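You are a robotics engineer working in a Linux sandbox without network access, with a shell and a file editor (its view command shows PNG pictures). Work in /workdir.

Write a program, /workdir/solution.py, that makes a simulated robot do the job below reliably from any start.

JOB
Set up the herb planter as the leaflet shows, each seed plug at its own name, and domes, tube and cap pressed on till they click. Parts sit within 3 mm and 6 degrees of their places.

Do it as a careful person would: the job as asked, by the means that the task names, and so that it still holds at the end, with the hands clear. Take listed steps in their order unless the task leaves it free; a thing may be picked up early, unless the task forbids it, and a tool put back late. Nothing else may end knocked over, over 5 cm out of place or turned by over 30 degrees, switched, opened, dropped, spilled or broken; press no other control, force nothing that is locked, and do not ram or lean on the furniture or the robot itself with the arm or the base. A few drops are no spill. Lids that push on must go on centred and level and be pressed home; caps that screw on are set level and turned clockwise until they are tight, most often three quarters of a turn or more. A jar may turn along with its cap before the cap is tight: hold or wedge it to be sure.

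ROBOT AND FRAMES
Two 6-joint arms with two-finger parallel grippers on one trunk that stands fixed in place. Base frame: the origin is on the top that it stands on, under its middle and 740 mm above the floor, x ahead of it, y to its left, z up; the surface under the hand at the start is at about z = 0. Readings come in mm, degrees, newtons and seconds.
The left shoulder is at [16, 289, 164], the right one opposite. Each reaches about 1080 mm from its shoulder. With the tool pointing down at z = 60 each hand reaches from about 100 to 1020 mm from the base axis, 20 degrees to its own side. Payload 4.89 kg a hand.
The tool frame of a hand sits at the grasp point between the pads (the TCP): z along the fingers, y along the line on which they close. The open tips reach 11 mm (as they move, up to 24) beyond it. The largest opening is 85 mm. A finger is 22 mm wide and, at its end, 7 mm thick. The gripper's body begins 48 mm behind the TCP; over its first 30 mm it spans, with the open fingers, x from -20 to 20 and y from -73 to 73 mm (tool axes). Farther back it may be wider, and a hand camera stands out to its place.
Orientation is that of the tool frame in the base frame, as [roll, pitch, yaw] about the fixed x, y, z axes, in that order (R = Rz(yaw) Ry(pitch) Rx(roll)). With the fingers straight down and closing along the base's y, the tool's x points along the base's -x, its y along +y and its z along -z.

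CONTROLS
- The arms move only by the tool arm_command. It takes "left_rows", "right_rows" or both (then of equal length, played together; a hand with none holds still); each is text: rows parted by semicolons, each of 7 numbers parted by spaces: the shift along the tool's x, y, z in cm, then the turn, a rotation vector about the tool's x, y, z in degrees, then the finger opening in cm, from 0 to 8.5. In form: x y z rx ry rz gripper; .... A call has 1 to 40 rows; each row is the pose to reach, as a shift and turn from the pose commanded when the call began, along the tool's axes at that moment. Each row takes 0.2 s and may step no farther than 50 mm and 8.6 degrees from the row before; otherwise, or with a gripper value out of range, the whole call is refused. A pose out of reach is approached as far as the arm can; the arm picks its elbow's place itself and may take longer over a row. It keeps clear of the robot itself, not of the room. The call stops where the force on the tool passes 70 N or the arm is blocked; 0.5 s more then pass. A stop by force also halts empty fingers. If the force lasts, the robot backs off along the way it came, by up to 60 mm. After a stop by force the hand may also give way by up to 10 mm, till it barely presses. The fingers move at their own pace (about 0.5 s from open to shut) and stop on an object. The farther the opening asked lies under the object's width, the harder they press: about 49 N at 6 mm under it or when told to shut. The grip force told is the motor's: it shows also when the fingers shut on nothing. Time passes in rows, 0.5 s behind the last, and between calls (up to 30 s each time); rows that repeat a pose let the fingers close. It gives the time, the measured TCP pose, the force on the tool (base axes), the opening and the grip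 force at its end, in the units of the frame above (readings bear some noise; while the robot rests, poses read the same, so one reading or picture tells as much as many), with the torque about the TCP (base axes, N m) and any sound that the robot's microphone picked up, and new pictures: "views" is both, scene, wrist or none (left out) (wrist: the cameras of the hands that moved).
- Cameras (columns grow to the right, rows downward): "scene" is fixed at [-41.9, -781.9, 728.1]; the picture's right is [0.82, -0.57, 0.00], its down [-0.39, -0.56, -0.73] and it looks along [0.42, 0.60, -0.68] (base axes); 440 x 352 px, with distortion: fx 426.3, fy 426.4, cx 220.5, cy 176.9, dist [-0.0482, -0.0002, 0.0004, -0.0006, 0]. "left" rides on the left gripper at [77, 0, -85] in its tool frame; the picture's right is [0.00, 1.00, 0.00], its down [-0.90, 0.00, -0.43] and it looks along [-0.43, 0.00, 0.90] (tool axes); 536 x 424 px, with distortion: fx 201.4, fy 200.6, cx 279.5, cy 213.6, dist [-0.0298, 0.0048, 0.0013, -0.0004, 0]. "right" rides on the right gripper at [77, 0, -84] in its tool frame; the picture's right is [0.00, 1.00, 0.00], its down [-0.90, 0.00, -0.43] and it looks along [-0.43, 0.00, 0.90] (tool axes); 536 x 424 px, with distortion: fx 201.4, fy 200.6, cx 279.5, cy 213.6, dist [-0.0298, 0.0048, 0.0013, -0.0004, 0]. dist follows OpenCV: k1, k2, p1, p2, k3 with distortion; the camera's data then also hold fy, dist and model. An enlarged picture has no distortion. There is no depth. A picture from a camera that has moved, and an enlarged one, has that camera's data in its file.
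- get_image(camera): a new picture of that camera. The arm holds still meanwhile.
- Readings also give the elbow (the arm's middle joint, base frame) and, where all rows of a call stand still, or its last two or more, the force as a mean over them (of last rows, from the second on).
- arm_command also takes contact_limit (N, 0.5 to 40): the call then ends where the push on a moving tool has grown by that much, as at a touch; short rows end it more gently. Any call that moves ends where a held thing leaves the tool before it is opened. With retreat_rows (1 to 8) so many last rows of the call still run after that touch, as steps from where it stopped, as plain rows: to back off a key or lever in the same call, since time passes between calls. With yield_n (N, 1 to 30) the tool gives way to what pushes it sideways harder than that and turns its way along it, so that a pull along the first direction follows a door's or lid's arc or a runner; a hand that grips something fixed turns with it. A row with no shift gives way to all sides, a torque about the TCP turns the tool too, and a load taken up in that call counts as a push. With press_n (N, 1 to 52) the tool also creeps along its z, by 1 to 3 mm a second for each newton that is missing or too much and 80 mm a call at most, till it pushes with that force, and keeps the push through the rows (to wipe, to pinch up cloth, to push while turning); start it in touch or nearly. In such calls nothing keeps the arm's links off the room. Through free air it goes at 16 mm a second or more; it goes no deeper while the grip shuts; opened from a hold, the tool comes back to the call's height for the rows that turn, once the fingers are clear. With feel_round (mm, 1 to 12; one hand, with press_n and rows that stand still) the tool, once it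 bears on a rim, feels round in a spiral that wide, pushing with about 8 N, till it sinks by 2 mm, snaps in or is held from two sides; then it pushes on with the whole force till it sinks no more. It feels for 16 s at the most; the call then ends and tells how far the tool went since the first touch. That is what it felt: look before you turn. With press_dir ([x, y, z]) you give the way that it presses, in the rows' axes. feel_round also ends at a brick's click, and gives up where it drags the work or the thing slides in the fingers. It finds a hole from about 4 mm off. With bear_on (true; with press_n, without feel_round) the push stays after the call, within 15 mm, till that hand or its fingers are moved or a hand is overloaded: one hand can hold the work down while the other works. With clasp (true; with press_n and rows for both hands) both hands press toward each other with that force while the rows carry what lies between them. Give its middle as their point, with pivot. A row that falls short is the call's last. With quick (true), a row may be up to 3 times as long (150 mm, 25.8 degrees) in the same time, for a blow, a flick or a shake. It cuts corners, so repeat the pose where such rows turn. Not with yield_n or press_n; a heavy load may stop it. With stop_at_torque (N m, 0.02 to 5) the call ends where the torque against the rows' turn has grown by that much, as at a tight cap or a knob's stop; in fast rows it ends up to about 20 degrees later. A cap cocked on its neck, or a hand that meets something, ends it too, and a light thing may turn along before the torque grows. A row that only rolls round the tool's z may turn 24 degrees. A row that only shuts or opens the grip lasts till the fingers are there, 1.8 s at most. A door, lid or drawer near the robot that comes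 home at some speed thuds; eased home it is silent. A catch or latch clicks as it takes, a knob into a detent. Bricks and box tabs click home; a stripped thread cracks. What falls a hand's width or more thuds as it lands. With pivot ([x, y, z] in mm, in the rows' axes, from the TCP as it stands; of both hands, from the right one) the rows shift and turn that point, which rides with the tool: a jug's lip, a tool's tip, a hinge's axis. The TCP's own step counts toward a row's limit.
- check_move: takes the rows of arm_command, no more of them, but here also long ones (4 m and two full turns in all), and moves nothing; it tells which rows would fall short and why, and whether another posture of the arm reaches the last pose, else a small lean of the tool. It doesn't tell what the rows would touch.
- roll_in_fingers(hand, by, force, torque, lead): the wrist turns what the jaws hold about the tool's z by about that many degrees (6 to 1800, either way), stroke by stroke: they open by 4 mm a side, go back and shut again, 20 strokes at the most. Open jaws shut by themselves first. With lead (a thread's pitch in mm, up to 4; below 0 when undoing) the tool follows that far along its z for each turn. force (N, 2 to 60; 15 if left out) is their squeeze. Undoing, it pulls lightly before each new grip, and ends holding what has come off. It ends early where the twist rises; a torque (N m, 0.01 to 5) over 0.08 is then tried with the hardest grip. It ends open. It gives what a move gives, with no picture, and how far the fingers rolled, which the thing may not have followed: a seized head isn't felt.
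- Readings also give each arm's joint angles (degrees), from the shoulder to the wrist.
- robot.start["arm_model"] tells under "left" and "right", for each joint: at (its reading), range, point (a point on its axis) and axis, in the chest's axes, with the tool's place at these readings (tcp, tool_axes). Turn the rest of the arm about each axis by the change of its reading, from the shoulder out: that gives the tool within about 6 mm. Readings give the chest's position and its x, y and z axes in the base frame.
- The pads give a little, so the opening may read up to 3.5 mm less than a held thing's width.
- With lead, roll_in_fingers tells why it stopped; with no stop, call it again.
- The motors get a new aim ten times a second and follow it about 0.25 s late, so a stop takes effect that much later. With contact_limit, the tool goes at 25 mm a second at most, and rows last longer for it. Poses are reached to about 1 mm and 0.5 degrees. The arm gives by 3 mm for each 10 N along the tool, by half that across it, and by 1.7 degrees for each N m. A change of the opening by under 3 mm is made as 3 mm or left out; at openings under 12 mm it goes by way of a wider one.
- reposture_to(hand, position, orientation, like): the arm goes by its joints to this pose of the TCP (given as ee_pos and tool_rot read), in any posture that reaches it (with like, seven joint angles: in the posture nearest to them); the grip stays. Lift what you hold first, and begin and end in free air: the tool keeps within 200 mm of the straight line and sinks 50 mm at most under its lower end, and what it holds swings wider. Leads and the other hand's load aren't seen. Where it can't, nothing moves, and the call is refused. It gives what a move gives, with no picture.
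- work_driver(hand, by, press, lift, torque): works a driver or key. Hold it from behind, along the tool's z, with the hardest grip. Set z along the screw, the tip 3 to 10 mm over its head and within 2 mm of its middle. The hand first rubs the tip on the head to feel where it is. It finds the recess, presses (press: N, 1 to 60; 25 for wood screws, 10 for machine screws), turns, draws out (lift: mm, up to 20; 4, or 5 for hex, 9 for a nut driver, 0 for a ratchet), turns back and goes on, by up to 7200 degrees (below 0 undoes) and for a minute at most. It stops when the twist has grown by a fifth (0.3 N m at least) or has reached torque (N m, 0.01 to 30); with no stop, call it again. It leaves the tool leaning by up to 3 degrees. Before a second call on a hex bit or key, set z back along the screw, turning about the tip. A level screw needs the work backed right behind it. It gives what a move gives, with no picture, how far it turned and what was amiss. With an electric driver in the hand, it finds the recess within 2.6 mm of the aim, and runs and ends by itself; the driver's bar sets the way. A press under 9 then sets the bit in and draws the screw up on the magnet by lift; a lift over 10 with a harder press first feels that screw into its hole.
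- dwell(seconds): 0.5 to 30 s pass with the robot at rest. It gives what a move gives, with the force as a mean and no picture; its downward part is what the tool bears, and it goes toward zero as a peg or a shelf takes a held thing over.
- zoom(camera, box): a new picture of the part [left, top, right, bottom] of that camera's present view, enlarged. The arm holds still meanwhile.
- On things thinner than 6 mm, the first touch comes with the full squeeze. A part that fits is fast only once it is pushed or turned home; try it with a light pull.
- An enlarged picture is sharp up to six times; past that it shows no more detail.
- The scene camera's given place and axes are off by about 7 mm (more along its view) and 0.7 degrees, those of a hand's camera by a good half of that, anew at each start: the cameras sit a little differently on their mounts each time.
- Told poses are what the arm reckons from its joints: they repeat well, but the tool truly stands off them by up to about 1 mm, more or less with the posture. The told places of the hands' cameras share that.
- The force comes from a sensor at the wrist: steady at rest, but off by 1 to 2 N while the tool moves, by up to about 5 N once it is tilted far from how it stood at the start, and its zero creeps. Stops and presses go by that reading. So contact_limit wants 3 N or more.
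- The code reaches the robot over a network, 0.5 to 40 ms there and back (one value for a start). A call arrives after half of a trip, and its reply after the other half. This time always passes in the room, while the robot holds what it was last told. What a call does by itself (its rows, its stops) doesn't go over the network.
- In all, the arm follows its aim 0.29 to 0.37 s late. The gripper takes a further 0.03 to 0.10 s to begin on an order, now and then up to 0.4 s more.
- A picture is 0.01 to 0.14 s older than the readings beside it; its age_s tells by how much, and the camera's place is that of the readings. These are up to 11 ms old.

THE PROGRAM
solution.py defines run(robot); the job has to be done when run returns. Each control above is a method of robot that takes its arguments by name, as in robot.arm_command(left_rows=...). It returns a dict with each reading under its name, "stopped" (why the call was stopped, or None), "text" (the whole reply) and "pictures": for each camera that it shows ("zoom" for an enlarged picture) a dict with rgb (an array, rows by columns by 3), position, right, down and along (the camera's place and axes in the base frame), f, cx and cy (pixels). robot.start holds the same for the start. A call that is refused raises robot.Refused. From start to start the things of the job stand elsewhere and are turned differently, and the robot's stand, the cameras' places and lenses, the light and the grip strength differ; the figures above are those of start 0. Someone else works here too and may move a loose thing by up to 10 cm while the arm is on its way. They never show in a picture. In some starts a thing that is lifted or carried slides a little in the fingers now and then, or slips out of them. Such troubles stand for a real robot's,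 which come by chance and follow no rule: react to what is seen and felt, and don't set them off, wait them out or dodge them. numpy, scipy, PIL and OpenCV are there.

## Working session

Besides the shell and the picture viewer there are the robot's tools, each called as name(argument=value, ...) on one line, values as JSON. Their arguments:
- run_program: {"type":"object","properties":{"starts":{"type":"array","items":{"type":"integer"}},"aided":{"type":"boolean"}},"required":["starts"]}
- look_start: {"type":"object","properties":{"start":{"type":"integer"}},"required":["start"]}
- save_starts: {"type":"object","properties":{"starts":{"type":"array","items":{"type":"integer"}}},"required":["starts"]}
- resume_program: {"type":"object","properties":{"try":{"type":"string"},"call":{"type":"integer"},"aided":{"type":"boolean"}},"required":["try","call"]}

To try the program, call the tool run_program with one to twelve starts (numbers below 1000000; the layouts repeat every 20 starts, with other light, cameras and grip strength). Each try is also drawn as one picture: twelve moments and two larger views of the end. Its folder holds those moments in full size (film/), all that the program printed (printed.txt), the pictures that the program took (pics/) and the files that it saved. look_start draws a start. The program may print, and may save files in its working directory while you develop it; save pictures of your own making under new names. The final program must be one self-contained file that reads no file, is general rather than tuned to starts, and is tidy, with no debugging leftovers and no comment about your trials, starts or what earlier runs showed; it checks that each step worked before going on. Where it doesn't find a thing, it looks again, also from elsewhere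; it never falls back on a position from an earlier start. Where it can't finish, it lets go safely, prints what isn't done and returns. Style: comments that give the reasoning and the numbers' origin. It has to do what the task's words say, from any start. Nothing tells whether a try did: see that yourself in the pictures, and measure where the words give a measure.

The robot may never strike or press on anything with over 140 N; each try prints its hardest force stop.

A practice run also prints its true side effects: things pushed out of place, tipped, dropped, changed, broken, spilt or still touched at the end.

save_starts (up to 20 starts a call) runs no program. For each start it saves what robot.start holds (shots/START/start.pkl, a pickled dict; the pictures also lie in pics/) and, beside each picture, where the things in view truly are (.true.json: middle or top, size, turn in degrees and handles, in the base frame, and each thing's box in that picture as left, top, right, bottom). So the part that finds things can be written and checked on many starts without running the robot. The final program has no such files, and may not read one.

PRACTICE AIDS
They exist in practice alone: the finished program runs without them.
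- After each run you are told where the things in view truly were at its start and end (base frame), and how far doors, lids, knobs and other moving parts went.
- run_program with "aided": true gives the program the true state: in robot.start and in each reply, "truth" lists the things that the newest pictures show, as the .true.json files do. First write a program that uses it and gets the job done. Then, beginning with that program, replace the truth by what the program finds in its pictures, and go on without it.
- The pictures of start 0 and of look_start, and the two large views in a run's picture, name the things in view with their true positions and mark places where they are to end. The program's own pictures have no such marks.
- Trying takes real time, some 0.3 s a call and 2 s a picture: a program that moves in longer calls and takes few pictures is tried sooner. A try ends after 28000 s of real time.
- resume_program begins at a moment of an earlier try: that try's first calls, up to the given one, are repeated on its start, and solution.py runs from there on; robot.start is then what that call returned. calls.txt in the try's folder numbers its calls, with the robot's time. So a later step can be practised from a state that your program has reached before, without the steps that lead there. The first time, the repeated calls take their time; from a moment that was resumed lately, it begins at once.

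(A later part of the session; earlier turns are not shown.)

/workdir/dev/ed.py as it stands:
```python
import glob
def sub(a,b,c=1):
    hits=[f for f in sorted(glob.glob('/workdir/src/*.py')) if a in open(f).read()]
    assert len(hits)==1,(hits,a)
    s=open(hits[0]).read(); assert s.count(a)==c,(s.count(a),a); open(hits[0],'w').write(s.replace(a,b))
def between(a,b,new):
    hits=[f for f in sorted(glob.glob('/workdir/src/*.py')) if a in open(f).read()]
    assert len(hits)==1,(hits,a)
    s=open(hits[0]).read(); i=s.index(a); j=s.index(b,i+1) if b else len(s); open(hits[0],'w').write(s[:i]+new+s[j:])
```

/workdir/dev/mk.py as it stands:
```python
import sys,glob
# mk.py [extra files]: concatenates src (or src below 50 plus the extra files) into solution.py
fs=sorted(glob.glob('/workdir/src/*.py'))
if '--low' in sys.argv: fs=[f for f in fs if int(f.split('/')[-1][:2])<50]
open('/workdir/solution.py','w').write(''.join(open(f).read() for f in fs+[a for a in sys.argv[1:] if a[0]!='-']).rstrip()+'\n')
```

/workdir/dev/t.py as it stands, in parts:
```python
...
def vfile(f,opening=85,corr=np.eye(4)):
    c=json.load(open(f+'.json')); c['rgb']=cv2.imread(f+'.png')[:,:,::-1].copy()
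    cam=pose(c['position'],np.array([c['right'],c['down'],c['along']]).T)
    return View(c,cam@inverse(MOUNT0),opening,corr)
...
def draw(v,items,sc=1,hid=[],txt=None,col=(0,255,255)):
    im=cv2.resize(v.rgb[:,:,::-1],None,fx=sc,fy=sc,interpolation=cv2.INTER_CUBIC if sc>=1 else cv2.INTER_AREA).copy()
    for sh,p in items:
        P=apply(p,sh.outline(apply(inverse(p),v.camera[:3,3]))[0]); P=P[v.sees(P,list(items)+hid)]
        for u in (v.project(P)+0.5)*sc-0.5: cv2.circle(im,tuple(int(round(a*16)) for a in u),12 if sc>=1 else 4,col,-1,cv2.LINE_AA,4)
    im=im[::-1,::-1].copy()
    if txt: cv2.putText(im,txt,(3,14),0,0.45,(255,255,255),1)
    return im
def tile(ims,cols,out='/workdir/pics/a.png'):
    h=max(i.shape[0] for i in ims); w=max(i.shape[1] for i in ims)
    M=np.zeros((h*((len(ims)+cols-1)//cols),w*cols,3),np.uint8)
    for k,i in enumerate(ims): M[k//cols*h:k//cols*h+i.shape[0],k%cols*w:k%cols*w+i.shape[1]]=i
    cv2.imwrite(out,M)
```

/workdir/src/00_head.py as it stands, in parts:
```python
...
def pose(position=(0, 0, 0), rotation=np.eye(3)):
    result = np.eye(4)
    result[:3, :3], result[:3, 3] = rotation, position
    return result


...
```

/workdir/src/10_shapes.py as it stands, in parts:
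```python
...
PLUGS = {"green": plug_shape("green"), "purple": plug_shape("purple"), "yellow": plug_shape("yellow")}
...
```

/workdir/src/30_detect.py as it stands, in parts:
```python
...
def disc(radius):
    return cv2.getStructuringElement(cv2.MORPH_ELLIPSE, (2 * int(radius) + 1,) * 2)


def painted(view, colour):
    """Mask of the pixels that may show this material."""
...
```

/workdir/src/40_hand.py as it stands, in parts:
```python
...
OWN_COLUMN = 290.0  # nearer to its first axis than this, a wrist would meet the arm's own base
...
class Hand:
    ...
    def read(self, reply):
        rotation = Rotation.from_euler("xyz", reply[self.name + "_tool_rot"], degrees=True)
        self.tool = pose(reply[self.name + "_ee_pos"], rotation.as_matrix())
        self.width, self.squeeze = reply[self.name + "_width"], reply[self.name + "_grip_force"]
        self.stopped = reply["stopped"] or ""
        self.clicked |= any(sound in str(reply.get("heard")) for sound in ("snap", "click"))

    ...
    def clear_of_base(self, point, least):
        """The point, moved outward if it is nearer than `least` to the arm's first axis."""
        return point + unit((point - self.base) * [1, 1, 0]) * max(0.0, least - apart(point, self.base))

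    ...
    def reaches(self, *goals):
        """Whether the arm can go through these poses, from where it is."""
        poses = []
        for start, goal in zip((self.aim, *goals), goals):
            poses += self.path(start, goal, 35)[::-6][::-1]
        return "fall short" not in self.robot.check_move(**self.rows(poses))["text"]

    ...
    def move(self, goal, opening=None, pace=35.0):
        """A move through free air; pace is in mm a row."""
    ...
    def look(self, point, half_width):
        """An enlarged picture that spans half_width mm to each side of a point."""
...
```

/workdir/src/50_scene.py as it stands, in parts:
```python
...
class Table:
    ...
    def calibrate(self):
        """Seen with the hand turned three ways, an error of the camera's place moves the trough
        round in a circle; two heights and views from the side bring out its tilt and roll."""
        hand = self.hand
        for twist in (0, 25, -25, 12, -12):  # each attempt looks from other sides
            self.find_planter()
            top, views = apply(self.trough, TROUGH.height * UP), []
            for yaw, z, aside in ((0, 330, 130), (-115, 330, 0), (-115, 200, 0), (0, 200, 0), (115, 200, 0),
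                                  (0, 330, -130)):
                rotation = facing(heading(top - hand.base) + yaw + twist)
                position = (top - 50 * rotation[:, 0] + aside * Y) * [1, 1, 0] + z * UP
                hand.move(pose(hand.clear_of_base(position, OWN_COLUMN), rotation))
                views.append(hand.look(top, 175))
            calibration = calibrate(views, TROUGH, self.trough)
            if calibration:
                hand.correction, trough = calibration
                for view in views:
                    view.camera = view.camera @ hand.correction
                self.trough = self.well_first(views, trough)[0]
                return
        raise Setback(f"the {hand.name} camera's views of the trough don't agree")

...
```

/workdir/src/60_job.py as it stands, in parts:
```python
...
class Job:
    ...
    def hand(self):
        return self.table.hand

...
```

run_program(starts=[6,2], aided=true)

```text
start 6: the program ran to its end; ended at 228 s after 117 calls; force stops 0; side effects: none; picture: runs/022_start6/film.png
truly, at the start (base frame, mm): herb trough middle [233.0, -24.0, 40.0], turned 2.0 degrees; oak pot deck middle [388.0, 207.0, 22.0], turned -92.0 degrees; seed cup middle [286.0, 295.0, 35.0], turned -92.0 degrees; basil seed plug middle [201.0, -458.0, 29.0], turned -121.0 degrees; seed cup middle [284.0, 213.0, 35.0], turned -92.0 degrees; chives seed plug middle [187.0, -267.0, 29.0], turned 69.0 degrees; seed cup middle [368.0, -137.0, 31.0], turned -52.0 degrees; thyme seed plug middle [203.0, -378.0, 29.0], turned -41.0 degrees; seed dome middle [315.0, -285.0, 22.0], turned -141.0 degrees; seed dome middle [297.0, -381.0, 22.0], turned -91.0 degrees; seed dome middle [295.0, -461.0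, 22.0], turned -91.0 degrees; filler cap middle [398.0, -383.0, 13.0], turned -91.0 degrees; herb planter leaflet middle [579.0, -82.0, 133.0], turned -90.0 degrees
truly, at the end (base frame, mm): herb trough middle [233.0, -24.0, 40.0], turned 2.0 degrees; cork float middle [191.0, 133.0, 53.0], turned -92.0 degrees; oak pot deck middle [388.0, 207.0, 22.0], turned -92.0 degrees; seed cup middle [286.0, 295.0, 35.0], turned -92.0 degrees; basil seed plug middle [201.0, -458.0, 29.0], turned -121.0 degrees; seed cup middle [284.0, 213.0, 35.0], turned -92.0 degrees; chives seed plug middle [187.0, -267.0, 29.0], turned 69.0 degrees; seed cup middle [368.0, -137.0, 31.0], turned -52.0 degrees; thyme seed plug middle [203.0, -378.0, 29.0], turned -41.0 degrees; seed dome middle [315.0, -285.0, 22.0], turned -141.0 degrees; seed dome middle [297.0, -381.0, 22.0], turned -91.0 degrees; seed dome middle [295.0, -461.0, 22.0], turned -91.0 degrees; filler cap middle [398.0, -383.0, 13.0], turned -91.0 degrees; blue t-shirt middle [299.0, 455.0, 39.0], its own corners (two of the hem, then the upper outer ends) [[303.0, 378.0, 7.0], [272.0, 461.0, 2.0], [399.0, 475.0, 1.0], [227.0, 399.0, 3.0]], the middle of its top edge [374.0, 516.0, 7.0], 15% lying open; second herb planter tray middle [297.0, -381.0, 6.0], turned -91.0 degrees
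[-3.8 -0.6  3.3] [-3.4 -1.1  3.4] [-3.7 -0.6  3.4] [-3.3 -0.6  3.2] [-3.6 -1.4  3.1] [ 0.2 -2.6  4. ] [ 0.4 -3.   3.9] Giving up: Setback('the left hand stopped short: out of reach')
Not done: float, deck, cup 1, cup 2, cup 3, green plug, purple plug, yellow plug, dome 1, dome 2, dome 3, tube, cap

start 2: the program ran to its end; ended at 293 s after 149 calls; force stops 0; side effects: none; picture: runs/022_start2/film.png
truly, at the start (base frame, mm): herb trough middle [407.0, -132.0, 40.0], turned -173.0 degrees; cork float middle [300.0, 122.0, 53.0], turned -89.0 degrees; oak pot deck middle [565.0, 229.0, 17.0], turned -152.0 degrees; seed cup middle [387.0, 289.0, 35.0], turned -89.0 degrees; basil seed plug middle [291.0, -465.0, 29.0], turned -123.0 degrees; seed cup middle [389.0, 207.0, 35.0], turned -89.0 degrees; chives seed plug middle [296.0, -278.0, 29.0], turned -162.0 degrees; seed cup middle [517.0, -19.0, 31.0], turned -162.0 degrees; thyme seed plug middle [295.0, -385.0, 29.0], turned -43.0 degrees; seed dome middle [393.0, -309.0, 22.0], turned -93.0 degrees; seed dome middle [390.0, -389.0, 22.0], turned -93.0 degrees; seed dome middle [386.0, -469.0, 22.0], turned -93.0 degrees; water level tube middle [297.0, 272.0, 32.0], turned -89.0 degrees; filler cap middle [490.0, -394.0, 13.0], turned -93.0 degrees; herb planter leaflet middle [675.0, -98.0, 133.0], turned -90.0 degrees; first herb planter tray middle [394.0, 204.0, 8.0], turned -89.0 degrees
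truly, at the end (base frame, mm): herb trough middle [407.0, -132.0, 40.0], turned -173.0 degrees; cork float middle [300.0, 122.0, 53.0], turned -89.0 degrees; oak pot deck middle [565.0, 229.0, 17.0], turned -152.0 degrees; seed cup middle [387.0, 289.0, 35.0], turned -89.0 degrees; basil seed plug middle [291.0, -465.0, 29.0], turned -123.0 degrees; seed cup middle [389.0, 207.0, 35.0], turned -89.0 degrees; chives seed plug middle [296.0, -278.0, 29.0], turned -162.0 degrees; seed cup middle [517.0, -19.0, 31.0], turned -162.0 degrees; thyme seed plug middle [295.0, -385.0, 29.0], turned -43.0 degrees; seed dome middle [393.0, -309.0, 22.0], turned -93.0 degrees; seed dome middle [390.0, -389.0, 22.0], turned -93.0 degrees; seed dome middle [386.0, -469.0, 22.0], turned -93.0 degrees; water level tube middle [297.0, 272.0, 32.0], turned -89.0 degrees; filler cap middle [490.0, -394.0, 13.0], turned -93.0 degrees; blue t-shirt middle [399.0, 455.0, 39.0], its own corners (two of the hem, then the upper outer ends) [[403.0, 378.0, 7.0], [372.0, 461.0, 2.0], [499.0, 475.0, 1.0], [327.0, 399.0, 3.0]], the middle of its top edge [474.0, 516.0, 7.0], 15% lying open; second herb planter tray middle [390.0, -389.0, 6.0], turned -93.0 degrees
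[ 0.8 -5.   1.4] [ 0.2 -4.1  1.3] [ 0.7 -5.2  1.4] [-0.6 -4.4  0.7] [ 0.5 -5.2  1.3] [-4.7 -4.5 -1.9] [-4.7 -4.7 -1.9] [-4.9 -4.2 -1.7] [-4.7 -3.9 -1.8] [-4.7 -4.  -1.5] Not done: float, deck, cup 1, cup 2, cup 3, green plug, purple plug, yellow plug, dome 1, dome 2, dome 3, tube, cap
```

View /workdir/runs/021_start103/film.png

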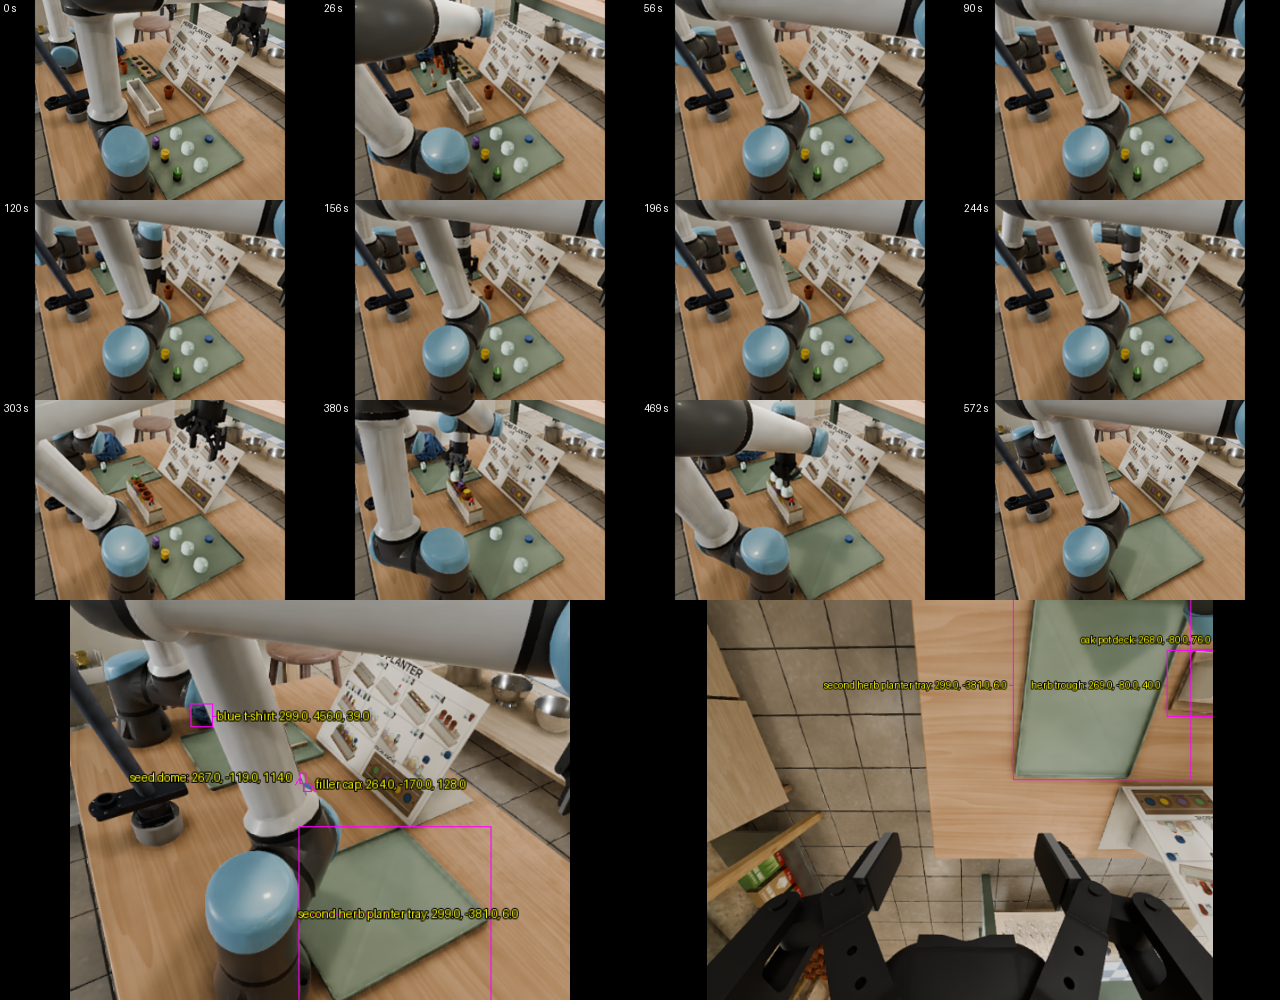

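```bash
cd /workdir && cat > /tmp/e.py <<'E'
exec(open('/workdir/dev/ed.py').read())
sub("for twist in (0, 25, -25, 12, -12):  # each attempt looks from other sides","for twist in (0, 20, 10, 30):  # each attempt looks from other sides")
sub("+ yaw + twist)","+ yaw + twist * hand.side)")
sub('''                hand.move(pose(hand.clear_of_base(position, OWN_COLUMN), rotation))
                views.append(hand.look(top, 175))
''','''                tool = pose(hand.clear_of_base(position, OWN_COLUMN), rotation)
                if hand.reaches(tool):
                    hand.move(tool)
                    views.append(hand.look(top, 175))
''')
E
python /tmp/e.py; python dev/mk.py; cat > dev/plugs.py <<'E'
# for each try: the hand-camera picture that shows the three plugs in their cups best
exec(open('/workdir/dev/t.py').read())
ims=[]
for d in sorted(glob.glob('runs/%s_*'%sys.argv[1])):
    best=(0,None)
    for f in sorted(glob.glob(d+'/pics/*zoom*.png'))[40:]:
        v=vfile(f[:-4]); s=min(cv2.erode(painted(v,c),disc(9)).sum() for c in PLUGS)
        if s>best[0]: best=(s,v)
    if best[1]: ims.append(draw(best[1],[],0.6,txt=d[-3:]))
tile(ims,int(sys.argv[2]))
E
python dev/plugs.py 021 3
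```

```text
(no output)
```

View /workdir/pics/a.png

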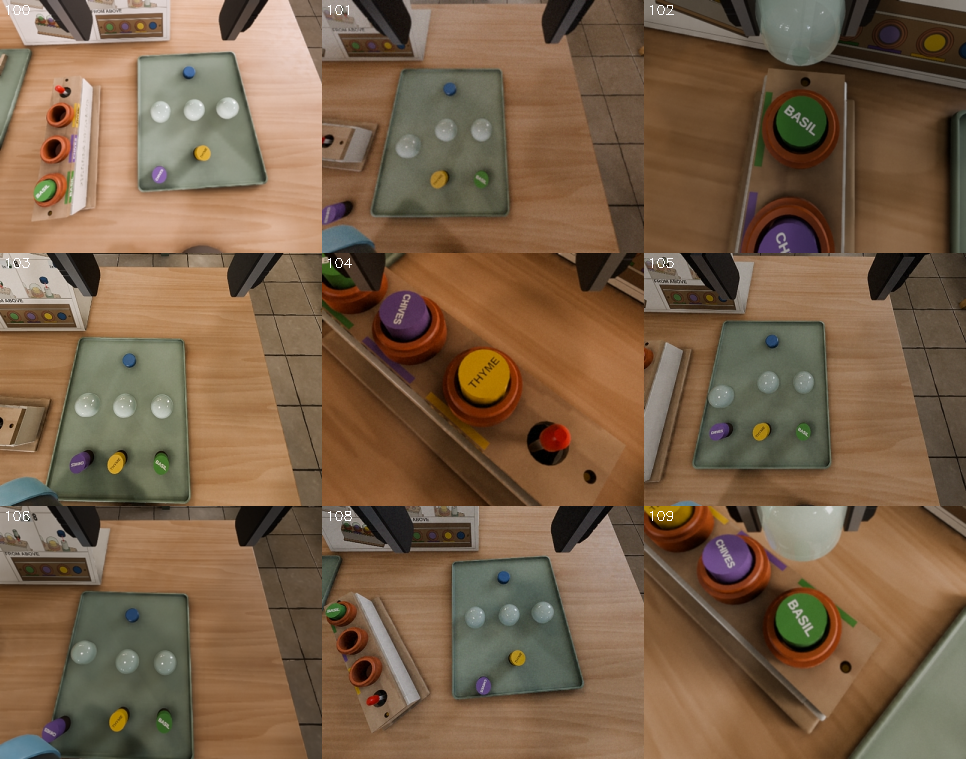

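run_program(starts=[110,111,112,113,114,115,116,117,118,119,127])

```text
start 110: the program ran to its end; ended at 584 s after 388 calls; force stops 0; side effects: none; picture: runs/023_start110/film.png
truly, at the start (base frame, mm): herb trough middle [370.0, -90.0, 40.0], turned -90.0 degrees; cork float middle [314.0, 135.0, 53.0], turned -91.0 degrees; oak pot deck middle [510.0, 213.0, 22.0], turned -91.0 degrees; seed cup middle [406.0, 299.0, 35.0], turned -91.0 degrees; basil seed plug middle [305.0, -465.0, 29.0], turned -120.0 degrees; seed cup middle [405.0, 217.0, 35.0], turned -91.0 degrees; chives seed plug middle [261.0, -303.0, 29.0], turned -45.0 degrees; seed cup middle [504.0, -100.0, 31.0], turned 139.0 degrees; thyme seed plug middle [305.0, -385.0, 29.0], turned -40.0 degrees; seed dome middle [383.0, -310.0, 22.0], turned -34.0 degrees; seed dome middle [400.0, -385.0, 22.0], turned -90.0 degrees; seed dome middle [400.0, -465.0, 22.0], turned -90.0 degrees; water level tube middle [315.0, 285.0, 32.0], turned -91.0 degrees; filler cap middle [500.0, -385.0, 13.0], turned -90.0 degrees; first herb planter tray middle [410.0, 214.0, 8.0], turned -91.0 degrees; herb planter leaflet middle [690.0, -133.0, 133.0], turned -89.0 degrees
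truly, at the end (base frame, mm): herb trough middle [370.0, -90.0, 40.0], turned -90.0 degrees; cork float middle [370.0, -180.0, 65.0], turned -91.0 degrees; oak pot deck middle [369.0, -91.0, 76.0], turned -90.0 degrees; seed cup middle [370.0, -68.0, 71.0], turned -151.0 degrees; seed cup middle [370.0, -7.0, 71.0], turned -101.0 degrees; seed cup middle [369.0, -130.0, 71.0], turned 169.0 degrees; seed dome middle [370.0, -7.0, 114.0], turned 16.0 degrees; seed dome middle [369.0, -130.0, 114.0], turned -32.0 degrees; seed dome middle [370.0, -68.0, 114.0], turned -20.0 degrees; water level tube middle [369.0, -181.0, 100.0], turned -140.0 degrees; filler cap middle [369.0, -181.0, 128.0], turned -12.0 degrees; blue t-shirt middle [399.0, 456.0, 39.0], its own corners (two of the hem, then the upper outer ends) [[403.0, 378.0, 7.0], [372.0, 461.0, 2.0], [498.0, 475.0, 1.0], [327.0, 399.0, 3.0]], the middle of its top edge [474.0, 516.0, 7.0], 15% lying open; second herb planter tray middle [400.0, -385.0, 6.0], turned -90.0 degrees
The planter is set up.

start 111: the program ran to its end; ended at 563 s after 383 calls; force stops 0; side effects: none; picture: runs/023_start111/film.png
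truly, at the start (base frame, mm): herb trough middle [318.0, -109.0, 40.0], turned 168.0 degrees; cork float middle [263.0, 55.0, 53.0], turned -85.0 degrees; oak pot deck middle [457.0, 162.0, 22.0], turned -75.0 degrees; seed cup middle [340.0, 227.0, 35.0], turned -85.0 degrees; basil seed plug middle [265.0, -531.0, 29.0], turned -118.0 degrees; seed cup middle [347.0, 145.0, 35.0], turned -85.0 degrees; chives seed plug middle [252.0, -220.0, 25.0], turned -91.0 degrees; seed cup middle [353.0, 63.0, 35.0], turned -85.0 degrees; thyme seed plug middle [262.0, -452.0, 29.0], turned -38.0 degrees; seed dome middle [333.0, -242.0, 18.0], turned -97.0 degrees; seed dome middle [357.0, -448.0, 22.0], turned -88.0 degrees; seed dome middle [360.0, -528.0, 22.0], turned -88.0 degrees; water level tube middle [252.0, 204.0, 32.0], turned -85.0 degrees; filler cap middle [457.0, -444.0, 13.0], turned -88.0 degrees; first herb planter tray middle [352.0, 142.0, 8.0], turned -85.0 degrees; blue t-shirt middle [349.0, 405.0, 39.0], its own corners (two of the hem, then the upper outer ends) [[353.0, 328.0, 7.0], [322.0, 411.0, 2.0], [449.0, 425.0, 1.0], [277.0, 349.0, 3.0]], the middle of its top edge [424.0, 466.0, 7.0], 15% lying open
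truly, at the end (base frame, mm): herb trough middle [318.0, -109.0, 40.0], turned 168.0 degrees; cork float middle [229.0, -91.0, 65.0], turned -87.0 degrees; oak pot deck middle [319.0, -110.0, 76.0], turned 168.0 degrees; seed cup middle [401.0, -127.0, 71.0], turned -87.0 degrees; seed cup middle [341.0, -114.0, 71.0], turned -87.0 degrees; seed cup middle [280.0, -101.0, 71.0], turned -67.0 degrees; seed dome middle [341.0, -114.0, 114.0], turned -87.0 degrees; seed dome middle [280.0, -101.0, 114.0], turned -59.0 degrees; seed dome middle [401.0, -127.0, 114.0], turned -39.0 degrees; water level tube middle [231.0, -92.0, 100.0], turned -87.0 degrees; filler cap middle [231.0, -92.0, 128.0], turned -70.0 degrees; blue t-shirt middle [349.0, 405.0, 39.0], its own corners (two of the hem, then the upper outer ends) [[353.0, 328.0, 7.0], [322.0, 411.0, 2.0], [449.0, 425.0, 1.0], [277.0, 349.0, 3.0]], the middle of its top edge [424.0, 466.0, 7.0], 15% lying open; second herb planter tray middle [357.0, -448.0, 6.0], turned -88.0 degrees
The planter is set up.

start 112: the program ran to its end; ended at 595 s after 396 calls; force stops 0; side effects: none; picture: runs/023_start112/film.png
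truly, at the start (base frame, mm): herb trough middle [391.0, -67.0, 40.0], turned 35.0 degrees; cork float middle [311.0, 124.0, 53.0], turned -88.0 degrees; oak pot deck middle [504.0, 210.0, 22.0], turned -88.0 degrees; seed cup middle [396.0, 291.0, 35.0], turned -88.0 degrees; basil seed plug middle [294.0, -460.0, 29.0], turned -123.0 degrees; seed cup middle [399.0, 209.0, 35.0], turned -88.0 degrees; chives seed plug middle [286.0, -280.0, 29.0], turned -118.0 degrees; seed cup middle [414.0, 129.0, 35.0], turned -111.0 degrees; thyme seed plug middle [298.0, -380.0, 29.0], turned -43.0 degrees; seed dome middle [398.0, -306.0, 22.0], turned -93.0 degrees; seed dome middle [393.0, -386.0, 22.0], turned -93.0 degrees; seed dome middle [388.0, -466.0, 22.0], turned -93.0 degrees; water level tube middle [307.0, 274.0, 32.0], turned -88.0 degrees; filler cap middle [493.0, -392.0, 13.0], turned -93.0 degrees; first herb planter tray middle [404.0, 207.0, 8.0], turned -88.0 degrees; second herb planter tray middle [393.0, -386.0, 6.0], turned -93.0 degrees
truly, at the end (base frame, mm): herb trough middle [391.0, -67.0, 40.0], turned 35.0 degrees; cork float middle [463.0, -16.0, 65.0], turned -83.0 degrees; oak pot deck middle [391.0, -68.0, 76.0], turned 35.0 degrees; seed cup middle [425.0, -45.0, 71.0], turned -84.0 degrees; seed cup middle [374.0, -81.0, 71.0], turned -83.0 degrees; seed cup middle [323.0, -117.0, 71.0], turned -127.0 degrees; seed dome middle [374.0, -81.0, 114.0], turned -87.0 degrees; seed dome middle [425.0, -45.0, 114.0], turned -68.0 degrees; seed dome middle [323.0, -117.0, 114.0], turned -98.0 degrees; water level tube middle [465.0, -16.0, 100.0], turned -64.0 degrees; filler cap middle [465.0, -16.0, 128.0], turned -68.0 degrees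; blue t-shirt middle [399.0, 456.0, 39.0], its own corners (two of the hem, then the upper outer ends) [[403.0, 378.0, 7.0], [372.0, 461.0, 2.0], [498.0, 475.0, 1.0], [327.0, 399.0, 3.0]], the middle of its top edge [474.0, 516.0, 7.0], 15% lying open; second herb planter tray middle [393.0, -386.0, 6.0], turned -93.0 degrees
purple plug: it isn't where it was seen
The planter is set up.

start 113: the program ran to its end; ended at 602 s after 391 calls; force stops 0; side effects: none; picture: runs/023_start113/film.png
truly, at the start (base frame, mm): herb trough middle [357.0, -58.0, 40.0], turned -17.0 degrees; cork float middle [305.0, 175.0, 53.0], turned -90.0 degrees; oak pot deck middle [520.0, 185.0, 22.0], turned 100.0 degrees; seed cup middle [395.0, 340.0, 35.0], turned -90.0 degrees; basil seed plug middle [308.0, -421.0, 29.0], turned -119.0 degrees; seed cup middle [395.0, 258.0, 35.0], turned -90.0 degrees; chives seed plug middle [306.0, -225.0, 29.0], turned 43.0 degrees; seed cup middle [367.0, 158.0, 35.0], turned -148.0 degrees; thyme seed plug middle [307.0, -341.0, 29.0], turned -39.0 degrees; seed dome middle [401.0, -260.0, 22.0], turned -89.0 degrees; seed dome middle [402.0, -340.0, 22.0], turned -89.0 degrees; seed dome middle [403.0, -420.0, 22.0], turned -89.0 degrees; water level tube middle [305.0, 325.0, 32.0], turned -90.0 degrees; filler cap middle [502.0, -338.0, 13.0], turned -89.0 degrees; herb planter leaflet middle [693.0, -65.0, 133.0], turned -91.0 degrees; second herb planter tray middle [402.0, -340.0, 6.0], turned -89.0 degrees
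truly, at the end (base frame, mm): herb trough middle [357.0, -58.0, 40.0], turned -17.0 degrees; cork float middle [444.0, -83.0, 65.0], turned -88.0 degrees; oak pot deck middle [358.0, -58.0, 76.0], turned -17.0 degrees; seed cup middle [397.0, -69.0, 71.0], turned -107.0 degrees; seed cup middle [338.0, -51.0, 71.0], turned -96.0 degrees; seed cup middle [278.0, -33.0, 71.0], turned -167.0 degrees; seed dome middle [278.0, -33.0, 114.0], turned -77.0 degrees; seed dome middle [397.0, -69.0, 114.0], turned -66.0 degrees; seed dome middle [338.0, -51.0, 114.0], turned -35.0 degrees; water level tube middle [444.0, -84.0, 100.0], turned -97.0 degrees; filler cap middle [444.0, -84.0, 128.0], turned -75.0 degrees; blue t-shirt middle [399.0, 505.0, 39.0], its own corners (two of the hem, then the upper outer ends) [[403.0, 428.0, 7.0], [372.0, 511.0, 2.0], [499.0, 525.0, 1.0], [327.0, 449.0, 3.0]], the middle of its top edge [474.0, 566.0, 7.0], 15% lying open; second herb planter tray middle [402.0, -340.0, 6.0], turned -89.0 degrees
The planter is set up.

start 114: the program ran to its end; ended at 608 s after 407 calls; force stops 0; side effects: none; picture: runs/023_start114/film.png
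truly, at the start (base frame, mm): herb trough middle [324.0, -25.0, 40.0], turned -173.0 degrees; cork float middle [205.0, 238.0, 53.0], turned -90.0 degrees; oak pot deck middle [458.0, 343.0, 18.0], turned 147.0 degrees; seed cup middle [294.0, 404.0, 35.0], turned -90.0 degrees; basil seed plug middle [202.0, -390.0, 29.0], turned -118.0 degrees; seed cup middle [294.0, 322.0, 35.0], turned -90.0 degrees; chives seed plug middle [143.0, -107.0, 25.0], turned -130.0 degrees; seed cup middle [370.0, 117.0, 31.0], turned 110.0 degrees; thyme seed plug middle [199.0, -310.0, 29.0], turned -38.0 degrees; seed dome middle [302.0, -199.0, 22.0], turned -71.0 degrees; seed dome middle [294.0, -306.0, 22.0], turned -88.0 degrees; seed dome middle [297.0, -386.0, 22.0], turned -88.0 degrees; water level tube middle [204.0, 388.0, 32.0], turned -90.0 degrees; filler cap middle [394.0, -302.0, 13.0], turned -88.0 degrees; herb planter leaflet middle [589.0, 13.0, 133.0], turned -89.0 degrees; first herb planter tray middle [299.0, 319.0, 8.0], turned -90.0 degrees
truly, at the end (base frame, mm): herb trough middle [324.0, -25.0, 40.0], turned -173.0 degrees; cork float middle [236.0, -37.0, 65.0], turned -82.0 degrees; oak pot deck middle [325.0, -25.0, 76.0], turned -173.0 degrees; seed cup middle [348.0, -22.0, 71.0], turned -122.0 degrees; seed cup middle [409.0, -14.0, 71.0], turned 178.0 degrees; seed cup middle [286.0, -30.0, 71.0], turned 137.0 degrees; seed dome middle [286.0, -30.0, 114.0], turned -47.0 degrees; seed dome middle [348.0, -22.0, 114.0], turned -86.0 degrees; seed dome middle [409.0, -14.0, 114.0], turned -90.0 degrees; water level tube middle [236.0, -37.0, 100.0], turned 128.0 degrees; filler cap middle [236.0, -37.0, 128.0], turned -70.0 degrees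; blue t-shirt middle [299.0, 555.0, 39.0], its own corners (two of the hem, then the upper outer ends) [[303.0, 478.0, 7.0], [272.0, 561.0, 2.0], [399.0, 575.0, 1.0], [227.0, 499.0, 3.0]], the middle of its top edge [374.0, 616.0, 7.0], 15% lying open
dome 2: it isn't where it was seen
The planter is set up.

start 115: the program ran to its end; ended at 584 s after 381 calls; force stops 0; side effects: none; picture: runs/023_start115/film.png
truly, at the start (base frame, mm): herb trough middle [355.0, -103.0, 40.0], turned -169.0 degrees; cork float middle [289.0, 135.0, 53.0], turned -91.0 degrees; oak pot deck middle [485.0, 212.0, 22.0], turned -91.0 degrees; seed cup middle [381.0, 298.0, 35.0], turned -91.0 degrees; basil seed plug middle [306.0, -482.0, 29.0], turned -118.0 degrees; seed cup middle [380.0, 216.0, 35.0], turned -91.0 degrees; chives seed plug middle [260.0, -306.0, 29.0], turned 76.0 degrees; seed cup middle [480.0, 20.0, 31.0], turned 100.0 degrees; thyme seed plug middle [303.0, -403.0, 29.0], turned -38.0 degrees; seed dome middle [408.0, -309.0, 22.0], turned -68.0 degrees; seed dome middle [398.0, -398.0, 22.0], turned -88.0 degrees; seed dome middle [401.0, -478.0, 22.0], turned -88.0 degrees; water level tube middle [291.0, 285.0, 32.0], turned -91.0 degrees; filler cap middle [498.0, -394.0, 13.0], turned -88.0 degrees; first herb planter tray middle [385.0, 213.0, 8.0], turned -91.0 degrees; herb planter leaflet middle [692.0, -85.0, 133.0], turned -91.0 degrees
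truly, at the end (base frame, mm): herb trough middle [355.0, -103.0, 40.0], turned -169.0 degrees; cork float middle [267.0, -120.0, 65.0], turned -90.0 degrees; oak pot deck middle [355.0, -103.0, 76.0], turned -169.0 degrees; seed cup middle [377.0, -98.0, 71.0], turned -70.0 degrees; seed cup middle [438.0, -87.0, 71.0], turned -69.0 degrees; seed cup middle [316.0, -111.0, 71.0], turned 111.0 degrees; seed dome middle [438.0, -87.0, 114.0], turned -107.0 degrees; seed dome middle [316.0, -111.0, 114.0], turned -66.0 degrees; seed dome middle [377.0, -98.0, 114.0], turned -37.0 degrees; water level tube middle [266.0, -120.0, 100.0], turned -90.0 degrees; filler cap middle [266.0, -120.0, 128.0], turned -57.0 degrees; blue t-shirt middle [399.0, 455.0, 39.0], its own corners (two of the hem, then the upper outer ends) [[403.0, 378.0, 7.0], [372.0, 461.0, 2.0], [499.0, 475.0, 1.0], [327.0, 399.0, 3.0]], the middle of its top edge [474.0, 516.0, 7.0], 15% lying open; second herb planter tray middle [398.0, -398.0, 6.0], turned -88.0 degrees
The planter is set up.

start 116: the program ran to its end; ended at 590 s after 389 calls; force stops 0; side effects: none; picture: runs/023_start116/film.png
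truly, at the start (base frame, mm): herb trough middle [373.0, -81.0, 40.0], turned -89.0 degrees; cork float middle [305.0, 125.0, 53.0], turned -90.0 degrees; oak pot deck middle [500.0, 205.0, 22.0], turned -90.0 degrees; seed cup middle [395.0, 290.0, 35.0], turned -90.0 degrees; basil seed plug middle [297.0, -489.0, 29.0], turned -118.0 degrees; seed cup middle [395.0, 208.0, 35.0], turned -90.0 degrees; chives seed plug middle [256.0, -197.0, 25.0], turned -41.0 degrees; seed cup middle [427.0, 117.0, 35.0], turned -95.0 degrees; thyme seed plug middle [294.0, -410.0, 29.0], turned -38.0 degrees; seed dome middle [403.0, -305.0, 22.0], turned 131.0 degrees; seed dome middle [389.0, -406.0, 22.0], turned -88.0 degrees; seed dome middle [391.0, -486.0, 22.0], turned -88.0 degrees; water level tube middle [305.0, 275.0, 32.0], turned -90.0 degrees; filler cap middle [489.0, -403.0, 13.0], turned -88.0 degrees; herb planter leaflet middle [684.0, -117.0, 133.0], turned -88.0 degrees; first herb planter tray middle [400.0, 205.0, 8.0], turned -90.0 degrees
truly, at the end (base frame, mm): herb trough middle [373.0, -81.0, 40.0], turned -89.0 degrees; cork float middle [374.0, -170.0, 65.0], turned -89.0 degrees; oak pot deck middle [373.0, -80.0, 76.0], turned -89.0 degrees; seed cup middle [374.0, -58.0, 71.0], turned -119.0 degrees; seed cup middle [372.0, 4.0, 71.0], turned -149.0 degrees; seed cup middle [375.0, -120.0, 71.0], turned -154.0 degrees; seed dome middle [375.0, -120.0, 114.0], turned 102.0 degrees; seed dome middle [372.0, 4.0, 114.0], turned -47.0 degrees; seed dome middle [374.0, -58.0, 114.0], turned -37.0 degrees; water level tube middle [375.0, -170.0, 100.0], turned -139.0 degrees; filler cap middle [375.0, -170.0, 128.0], turned -28.0 degrees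; blue t-shirt middle [399.0, 456.0, 39.0], its own corners (two of the hem, then the upper outer ends) [[403.0, 378.0, 7.0], [372.0, 461.0, 2.0], [498.0, 475.0, 1.0], [327.0, 399.0, 3.0]], the middle of its top edge [474.0, 516.0, 7.0], 15% lying open; second herb planter tray middle [389.0, -406.0, 6.0], turned -88.0 degrees
The planter is set up.

start 117: the program ran to its end; ended at 615 s after 418 calls; force stops 0; side effects: none; picture: runs/023_start117/film.png
truly, at the start (base frame, mm): herb trough middle [362.0, -116.0, 40.0], turned 6.0 degrees; cork float middle [250.0, 79.0, 53.0], turned -91.0 degrees; oak pot deck middle [513.0, 186.0, 17.0], turned 141.0 degrees; seed cup middle [342.0, 243.0, 35.0], turned -91.0 degrees; basil seed plug middle [250.0, -519.0, 29.0], turned -116.0 degrees; seed cup middle [341.0, 161.0, 35.0], turned -91.0 degrees; chives seed plug middle [216.0, -213.0, 25.0], turned 78.0 degrees; seed cup middle [459.0, 43.0, 35.0], turned 146.0 degrees; thyme seed plug middle [245.0, -439.0, 29.0], turned -36.0 degrees; seed dome middle [331.0, -332.0, 22.0], turned -77.0 degrees; seed dome middle [340.0, -433.0, 22.0], turned -86.0 degrees; seed dome middle [345.0, -513.0, 22.0], turned -86.0 degrees; water level tube middle [252.0, 229.0, 32.0], turned -91.0 degrees; filler cap middle [440.0, -427.0, 13.0], turned -86.0 degrees; herb planter leaflet middle [631.0, -157.0, 133.0], turned -90.0 degrees; first herb planter tray middle [346.0, 158.0, 8.0], turned -91.0 degrees
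truly, at the end (base frame, mm): herb trough middle [362.0, -116.0, 40.0], turned 6.0 degrees; cork float middle [451.0, -106.0, 65.0], turned -85.0 degrees; oak pot deck middle [361.0, -116.0, 76.0], turned 6.0 degrees; seed cup middle [340.0, -118.0, 71.0], turned -89.0 degrees; seed cup middle [278.0, -125.0, 71.0], turned -54.0 degrees; seed cup middle [402.0, -111.0, 71.0], turned 166.0 degrees; seed dome middle [402.0, -111.0, 114.0], turned -131.0 degrees; seed dome middle [340.0, -118.0, 114.0], turned -60.0 degrees; seed dome middle [278.0, -125.0, 114.0], turned -27.0 degrees; water level tube middle [451.0, -106.0, 100.0], turned -95.0 degrees; filler cap middle [451.0, -106.0, 128.0], turned -66.0 degrees; blue t-shirt middle [349.0, 405.0, 39.0], its own corners (two of the hem, then the upper outer ends) [[353.0, 328.0, 7.0], [322.0, 411.0, 2.0], [449.0, 425.0, 1.0], [277.0, 349.0, 3.0]], the middle of its top edge [424.0, 466.0, 7.0], 15% lying open; second herb planter tray middle [340.0, -433.0, 6.0], turned -86.0 degrees
cup 1: it isn't where it was seen
The planter is set up.

start 118: the program ran to its end; ended at 581 s after 388 calls; force stops 0; side effects: none; picture: runs/023_start118/film.png
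truly, at the start (base frame, mm): herb trough middle [321.0, -137.0, 40.0], turned 1.0 degrees; cork float middle [262.0, 73.0, 53.0], turned -87.0 degrees; oak pot deck middle [510.0, 212.0, 20.0], turned -169.0 degrees; seed cup middle [342.0, 243.0, 35.0], turned -87.0 degrees; basil seed plug middle [261.0, -524.0, 29.0], turned -121.0 degrees; seed cup middle [347.0, 161.0, 35.0], turned -87.0 degrees; chives seed plug middle [258.0, -262.0, 25.0], turned 49.0 degrees; seed cup middle [342.0, 53.0, 35.0], turned -21.0 degrees; thyme seed plug middle [262.0, -444.0, 29.0], turned -41.0 degrees; seed dome middle [330.0, -349.0, 22.0], turned -175.0 degrees; seed dome middle [357.0, -445.0, 22.0], turned -91.0 degrees; seed dome middle [356.0, -525.0, 22.0], turned -91.0 degrees; filler cap middle [457.0, -446.0, 13.0], turned -91.0 degrees; herb planter leaflet middle [641.0, -123.0, 133.0], turned -91.0 degrees; first herb planter tray middle [352.0, 158.0, 8.0], turned -87.0 degrees; blue t-shirt middle [349.0, 405.0, 39.0], its own corners (two of the hem, then the upper outer ends) [[353.0, 328.0, 7.0], [322.0, 411.0, 2.0], [449.0, 425.0, 1.0], [277.0, 349.0, 3.0]], the middle of its top edge [424.0, 466.0, 7.0], 15% lying open
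truly, at the end (base frame, mm): herb trough middle [321.0, -137.0, 40.0], turned 1.0 degrees; cork float middle [412.0, -135.0, 65.0], turned -86.0 degrees; oak pot deck middle [322.0, -137.0, 76.0], turned 1.0 degrees; seed cup middle [238.0, -138.0, 71.0], turned -87.0 degrees; seed cup middle [300.0, -137.0, 71.0], turned -86.0 degrees; seed cup middle [363.0, -136.0, 71.0], turned 15.0 degrees; seed dome middle [300.0, -137.0, 114.0], turned 146.0 degrees; seed dome middle [238.0, -138.0, 114.0], turned -61.0 degrees; seed dome middle [363.0, -136.0, 114.0], turned -30.0 degrees; water level tube middle [412.0, -136.0, 100.0], turned -76.0 degrees; filler cap middle [412.0, -136.0, 128.0], turned -70.0 degrees; blue t-shirt middle [349.0, 405.0, 39.0], its own corners (two of the hem, then the upper outer ends) [[353.0, 328.0, 7.0], [322.0, 411.0, 2.0], [449.0, 425.0, 1.0], [277.0, 349.0, 3.0]], the middle of its top edge [424.0, 466.0, 7.0], 15% lying open; second herb planter tray middle [357.0, -445.0, 6.0], turned -91.0 degrees
The planter is set up.

start 119: the program ran to its end; ended at 587 s after 382 calls; force stops 0; side effects: none; picture: runs/023_start119/film.png
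truly, at the start (base frame, mm): herb trough middle [378.0, -88.0, 40.0], turned -95.0 degrees; cork float middle [305.0, 125.0, 53.0], turned -90.0 degrees; oak pot deck middle [523.0, 138.0, 22.0], turned 84.0 degrees; seed cup middle [395.0, 290.0, 35.0], turned -90.0 degrees; basil seed plug middle [286.0, -468.0, 29.0], turned -125.0 degrees; seed cup middle [395.0, 208.0, 35.0], turned -90.0 degrees; chives seed plug middle [259.0, -284.0, 29.0], turned -165.0 degrees; seed cup middle [492.0, -115.0, 31.0], turned 136.0 degrees; thyme seed plug middle [294.0, -388.0, 29.0], turned -45.0 degrees; seed dome middle [406.0, -304.0, 22.0], turned -83.0 degrees; seed dome middle [388.0, -397.0, 22.0], turned -95.0 degrees; seed dome middle [381.0, -477.0, 22.0], turned -95.0 degrees; water level tube middle [305.0, 275.0, 32.0], turned -90.0 degrees; filler cap middle [488.0, -407.0, 13.0], turned -95.0 degrees; first herb planter tray middle [400.0, 205.0, 8.0], turned -90.0 degrees; herb planter leaflet middle [685.0, -172.0, 133.0], turned -91.0 degrees
truly, at the end (base frame, mm): herb trough middle [378.0, -88.0, 40.0], turned -95.0 degrees; cork float middle [370.0, -178.0, 65.0], turned -95.0 degrees; oak pot deck middle [377.0, -87.0, 76.0], turned -95.0 degrees; seed cup middle [380.0, -65.0, 71.0], turned -125.0 degrees; seed cup middle [385.0, -3.0, 71.0], turned -105.0 degrees; seed cup middle [375.0, -127.0, 71.0], turned -169.0 degrees; seed dome middle [385.0, -3.0, 114.0], turned -108.0 degrees; seed dome middle [375.0, -127.0, 114.0], turned -51.0 degrees; seed dome middle [380.0, -65.0, 114.0], turned -70.0 degrees; water level tube middle [369.0, -177.0, 100.0], turned -145.0 degrees; filler cap middle [369.0, -177.0, 128.0], turned -42.0 degrees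; blue t-shirt middle [399.0, 455.0, 39.0], its own corners (two of the hem, then the upper outer ends) [[403.0, 378.0, 7.0], [372.0, 461.0, 2.0], [499.0, 475.0, 1.0], [327.0, 399.0, 3.0]], the middle of its top edge [474.0, 516.0, 7.0], 15% lying open; second herb planter tray middle [388.0, -397.0, 6.0], turned -95.0 degrees
The planter is set up.

start 127: the program ran to its end; ended at 571 s after 380 calls; force stops 0; side effects: none; picture: runs/023_start127/film.png
truly, at the start (base frame, mm): herb trough middle [301.0, -100.0, 40.0], turned -87.0 degrees; cork float middle [215.0, 136.0, 53.0], turned -89.0 degrees; oak pot deck middle [408.0, 220.0, 22.0], turned -89.0 degrees; seed cup middle [301.0, 303.0, 35.0], turned -89.0 degrees; basil seed plug middle [204.0, -467.0, 29.0], turned -120.0 degrees; seed cup middle [303.0, 221.0, 35.0], turned -89.0 degrees; chives seed plug middle [198.0, -273.0, 29.0], turned 168.0 degrees; seed cup middle [418.0, -79.0, 31.0], turned -165.0 degrees; thyme seed plug middle [204.0, -387.0, 29.0], turned -40.0 degrees; seed dome middle [299.0, -307.0, 22.0], turned -90.0 degrees; seed dome middle [299.0, -387.0, 22.0], turned -90.0 degrees; seed dome middle [299.0, -467.0, 22.0], turned -90.0 degrees; water level tube middle [211.0, 286.0, 32.0], turned -89.0 degrees; filler cap middle [399.0, -387.0, 13.0], turned -90.0 degrees; herb planter leaflet middle [585.0, -90.0, 133.0], turned -90.0 degrees; first herb planter tray middle [308.0, 218.0, 8.0], turned -89.0 degrees
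truly, at the end (base frame, mm): herb trough middle [300.0, -100.0, 40.0], turned -87.0 degrees; cork float middle [305.0, -189.0, 65.0], turned -95.0 degrees; oak pot deck middle [300.0, -100.0, 76.0], turned -87.0 degrees; seed cup middle [299.0, -79.0, 71.0], turned -156.0 degrees; seed cup middle [296.0, -16.0, 71.0], turned -147.0 degrees; seed cup middle [303.0, -139.0, 71.0], turned 148.0 degrees; seed dome middle [299.0, -79.0, 114.0], turned -57.0 degrees; seed dome middle [303.0, -139.0, 114.0], turned -37.0 degrees; seed dome middle [296.0, -16.0, 114.0], turned -87.0 degrees; water level tube middle [305.0, -190.0, 100.0], turned -135.0 degrees; filler cap middle [305.0, -190.0, 128.0], turned -27.0 degrees; blue t-shirt middle [299.0, 455.0, 39.0], its own corners (two of the hem, then the upper outer ends) [[303.0, 378.0, 7.0], [272.0, 461.0, 2.0], [399.0, 475.0, 1.0], [227.0, 399.0, 3.0]], the middle of its top edge [374.0, 516.0, 7.0], 15% lying open; second herb planter tray middle [299.0, -387.0, 6.0], turned -90.0 degrees
The planter is set up.
```

```bash
cd /workdir && ls && wc -l solution.py && cp solution.py /tmp/sol_before.py && cat dev/mk.py && cat dev/plugs.py && awk 'length>120' solution.py | wc -l
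```

```text
dev
lay.py
mont.py
pics
runs
shots
solution.py
src
start0
tile.py
1601 solution.py
import sys,glob
# mk.py [extra files]: concatenates src (or src below 50 plus the extra files) into solution.py
fs=sorted(glob.glob('/workdir/src/*.py'))
if '--low' in sys.argv: fs=[f for f in fs if int(f.split('/')[-1][:2])<50]
open('/workdir/solution.py','w').write(''.join(open(f).read() for f in fs+[a for a in sys.argv[1:] if a[0]!='-']).rstrip()+'\n')
# for each try: the hand-camera picture that shows the three plugs in their cups best
exec(open('/workdir/dev/t.py').read())
ims=[]
for d in sorted(glob.glob('runs/%s_*'%sys.argv[1])):
    best=(0,None)
    for f in sorted(glob.glob(d+'/pics/*zoom*.png'))[40:]:
        v=vfile(f[:-4]); s=min(cv2.erode(painted(v,c),disc(9)).sum() for c in PLUGS)
        if s>best[0]: best=(s,v)
    if best[1]: ims.append(draw(best[1],[],0.6,txt=d[-3:]))
tile(ims,int(sys.argv[2]))
0
```

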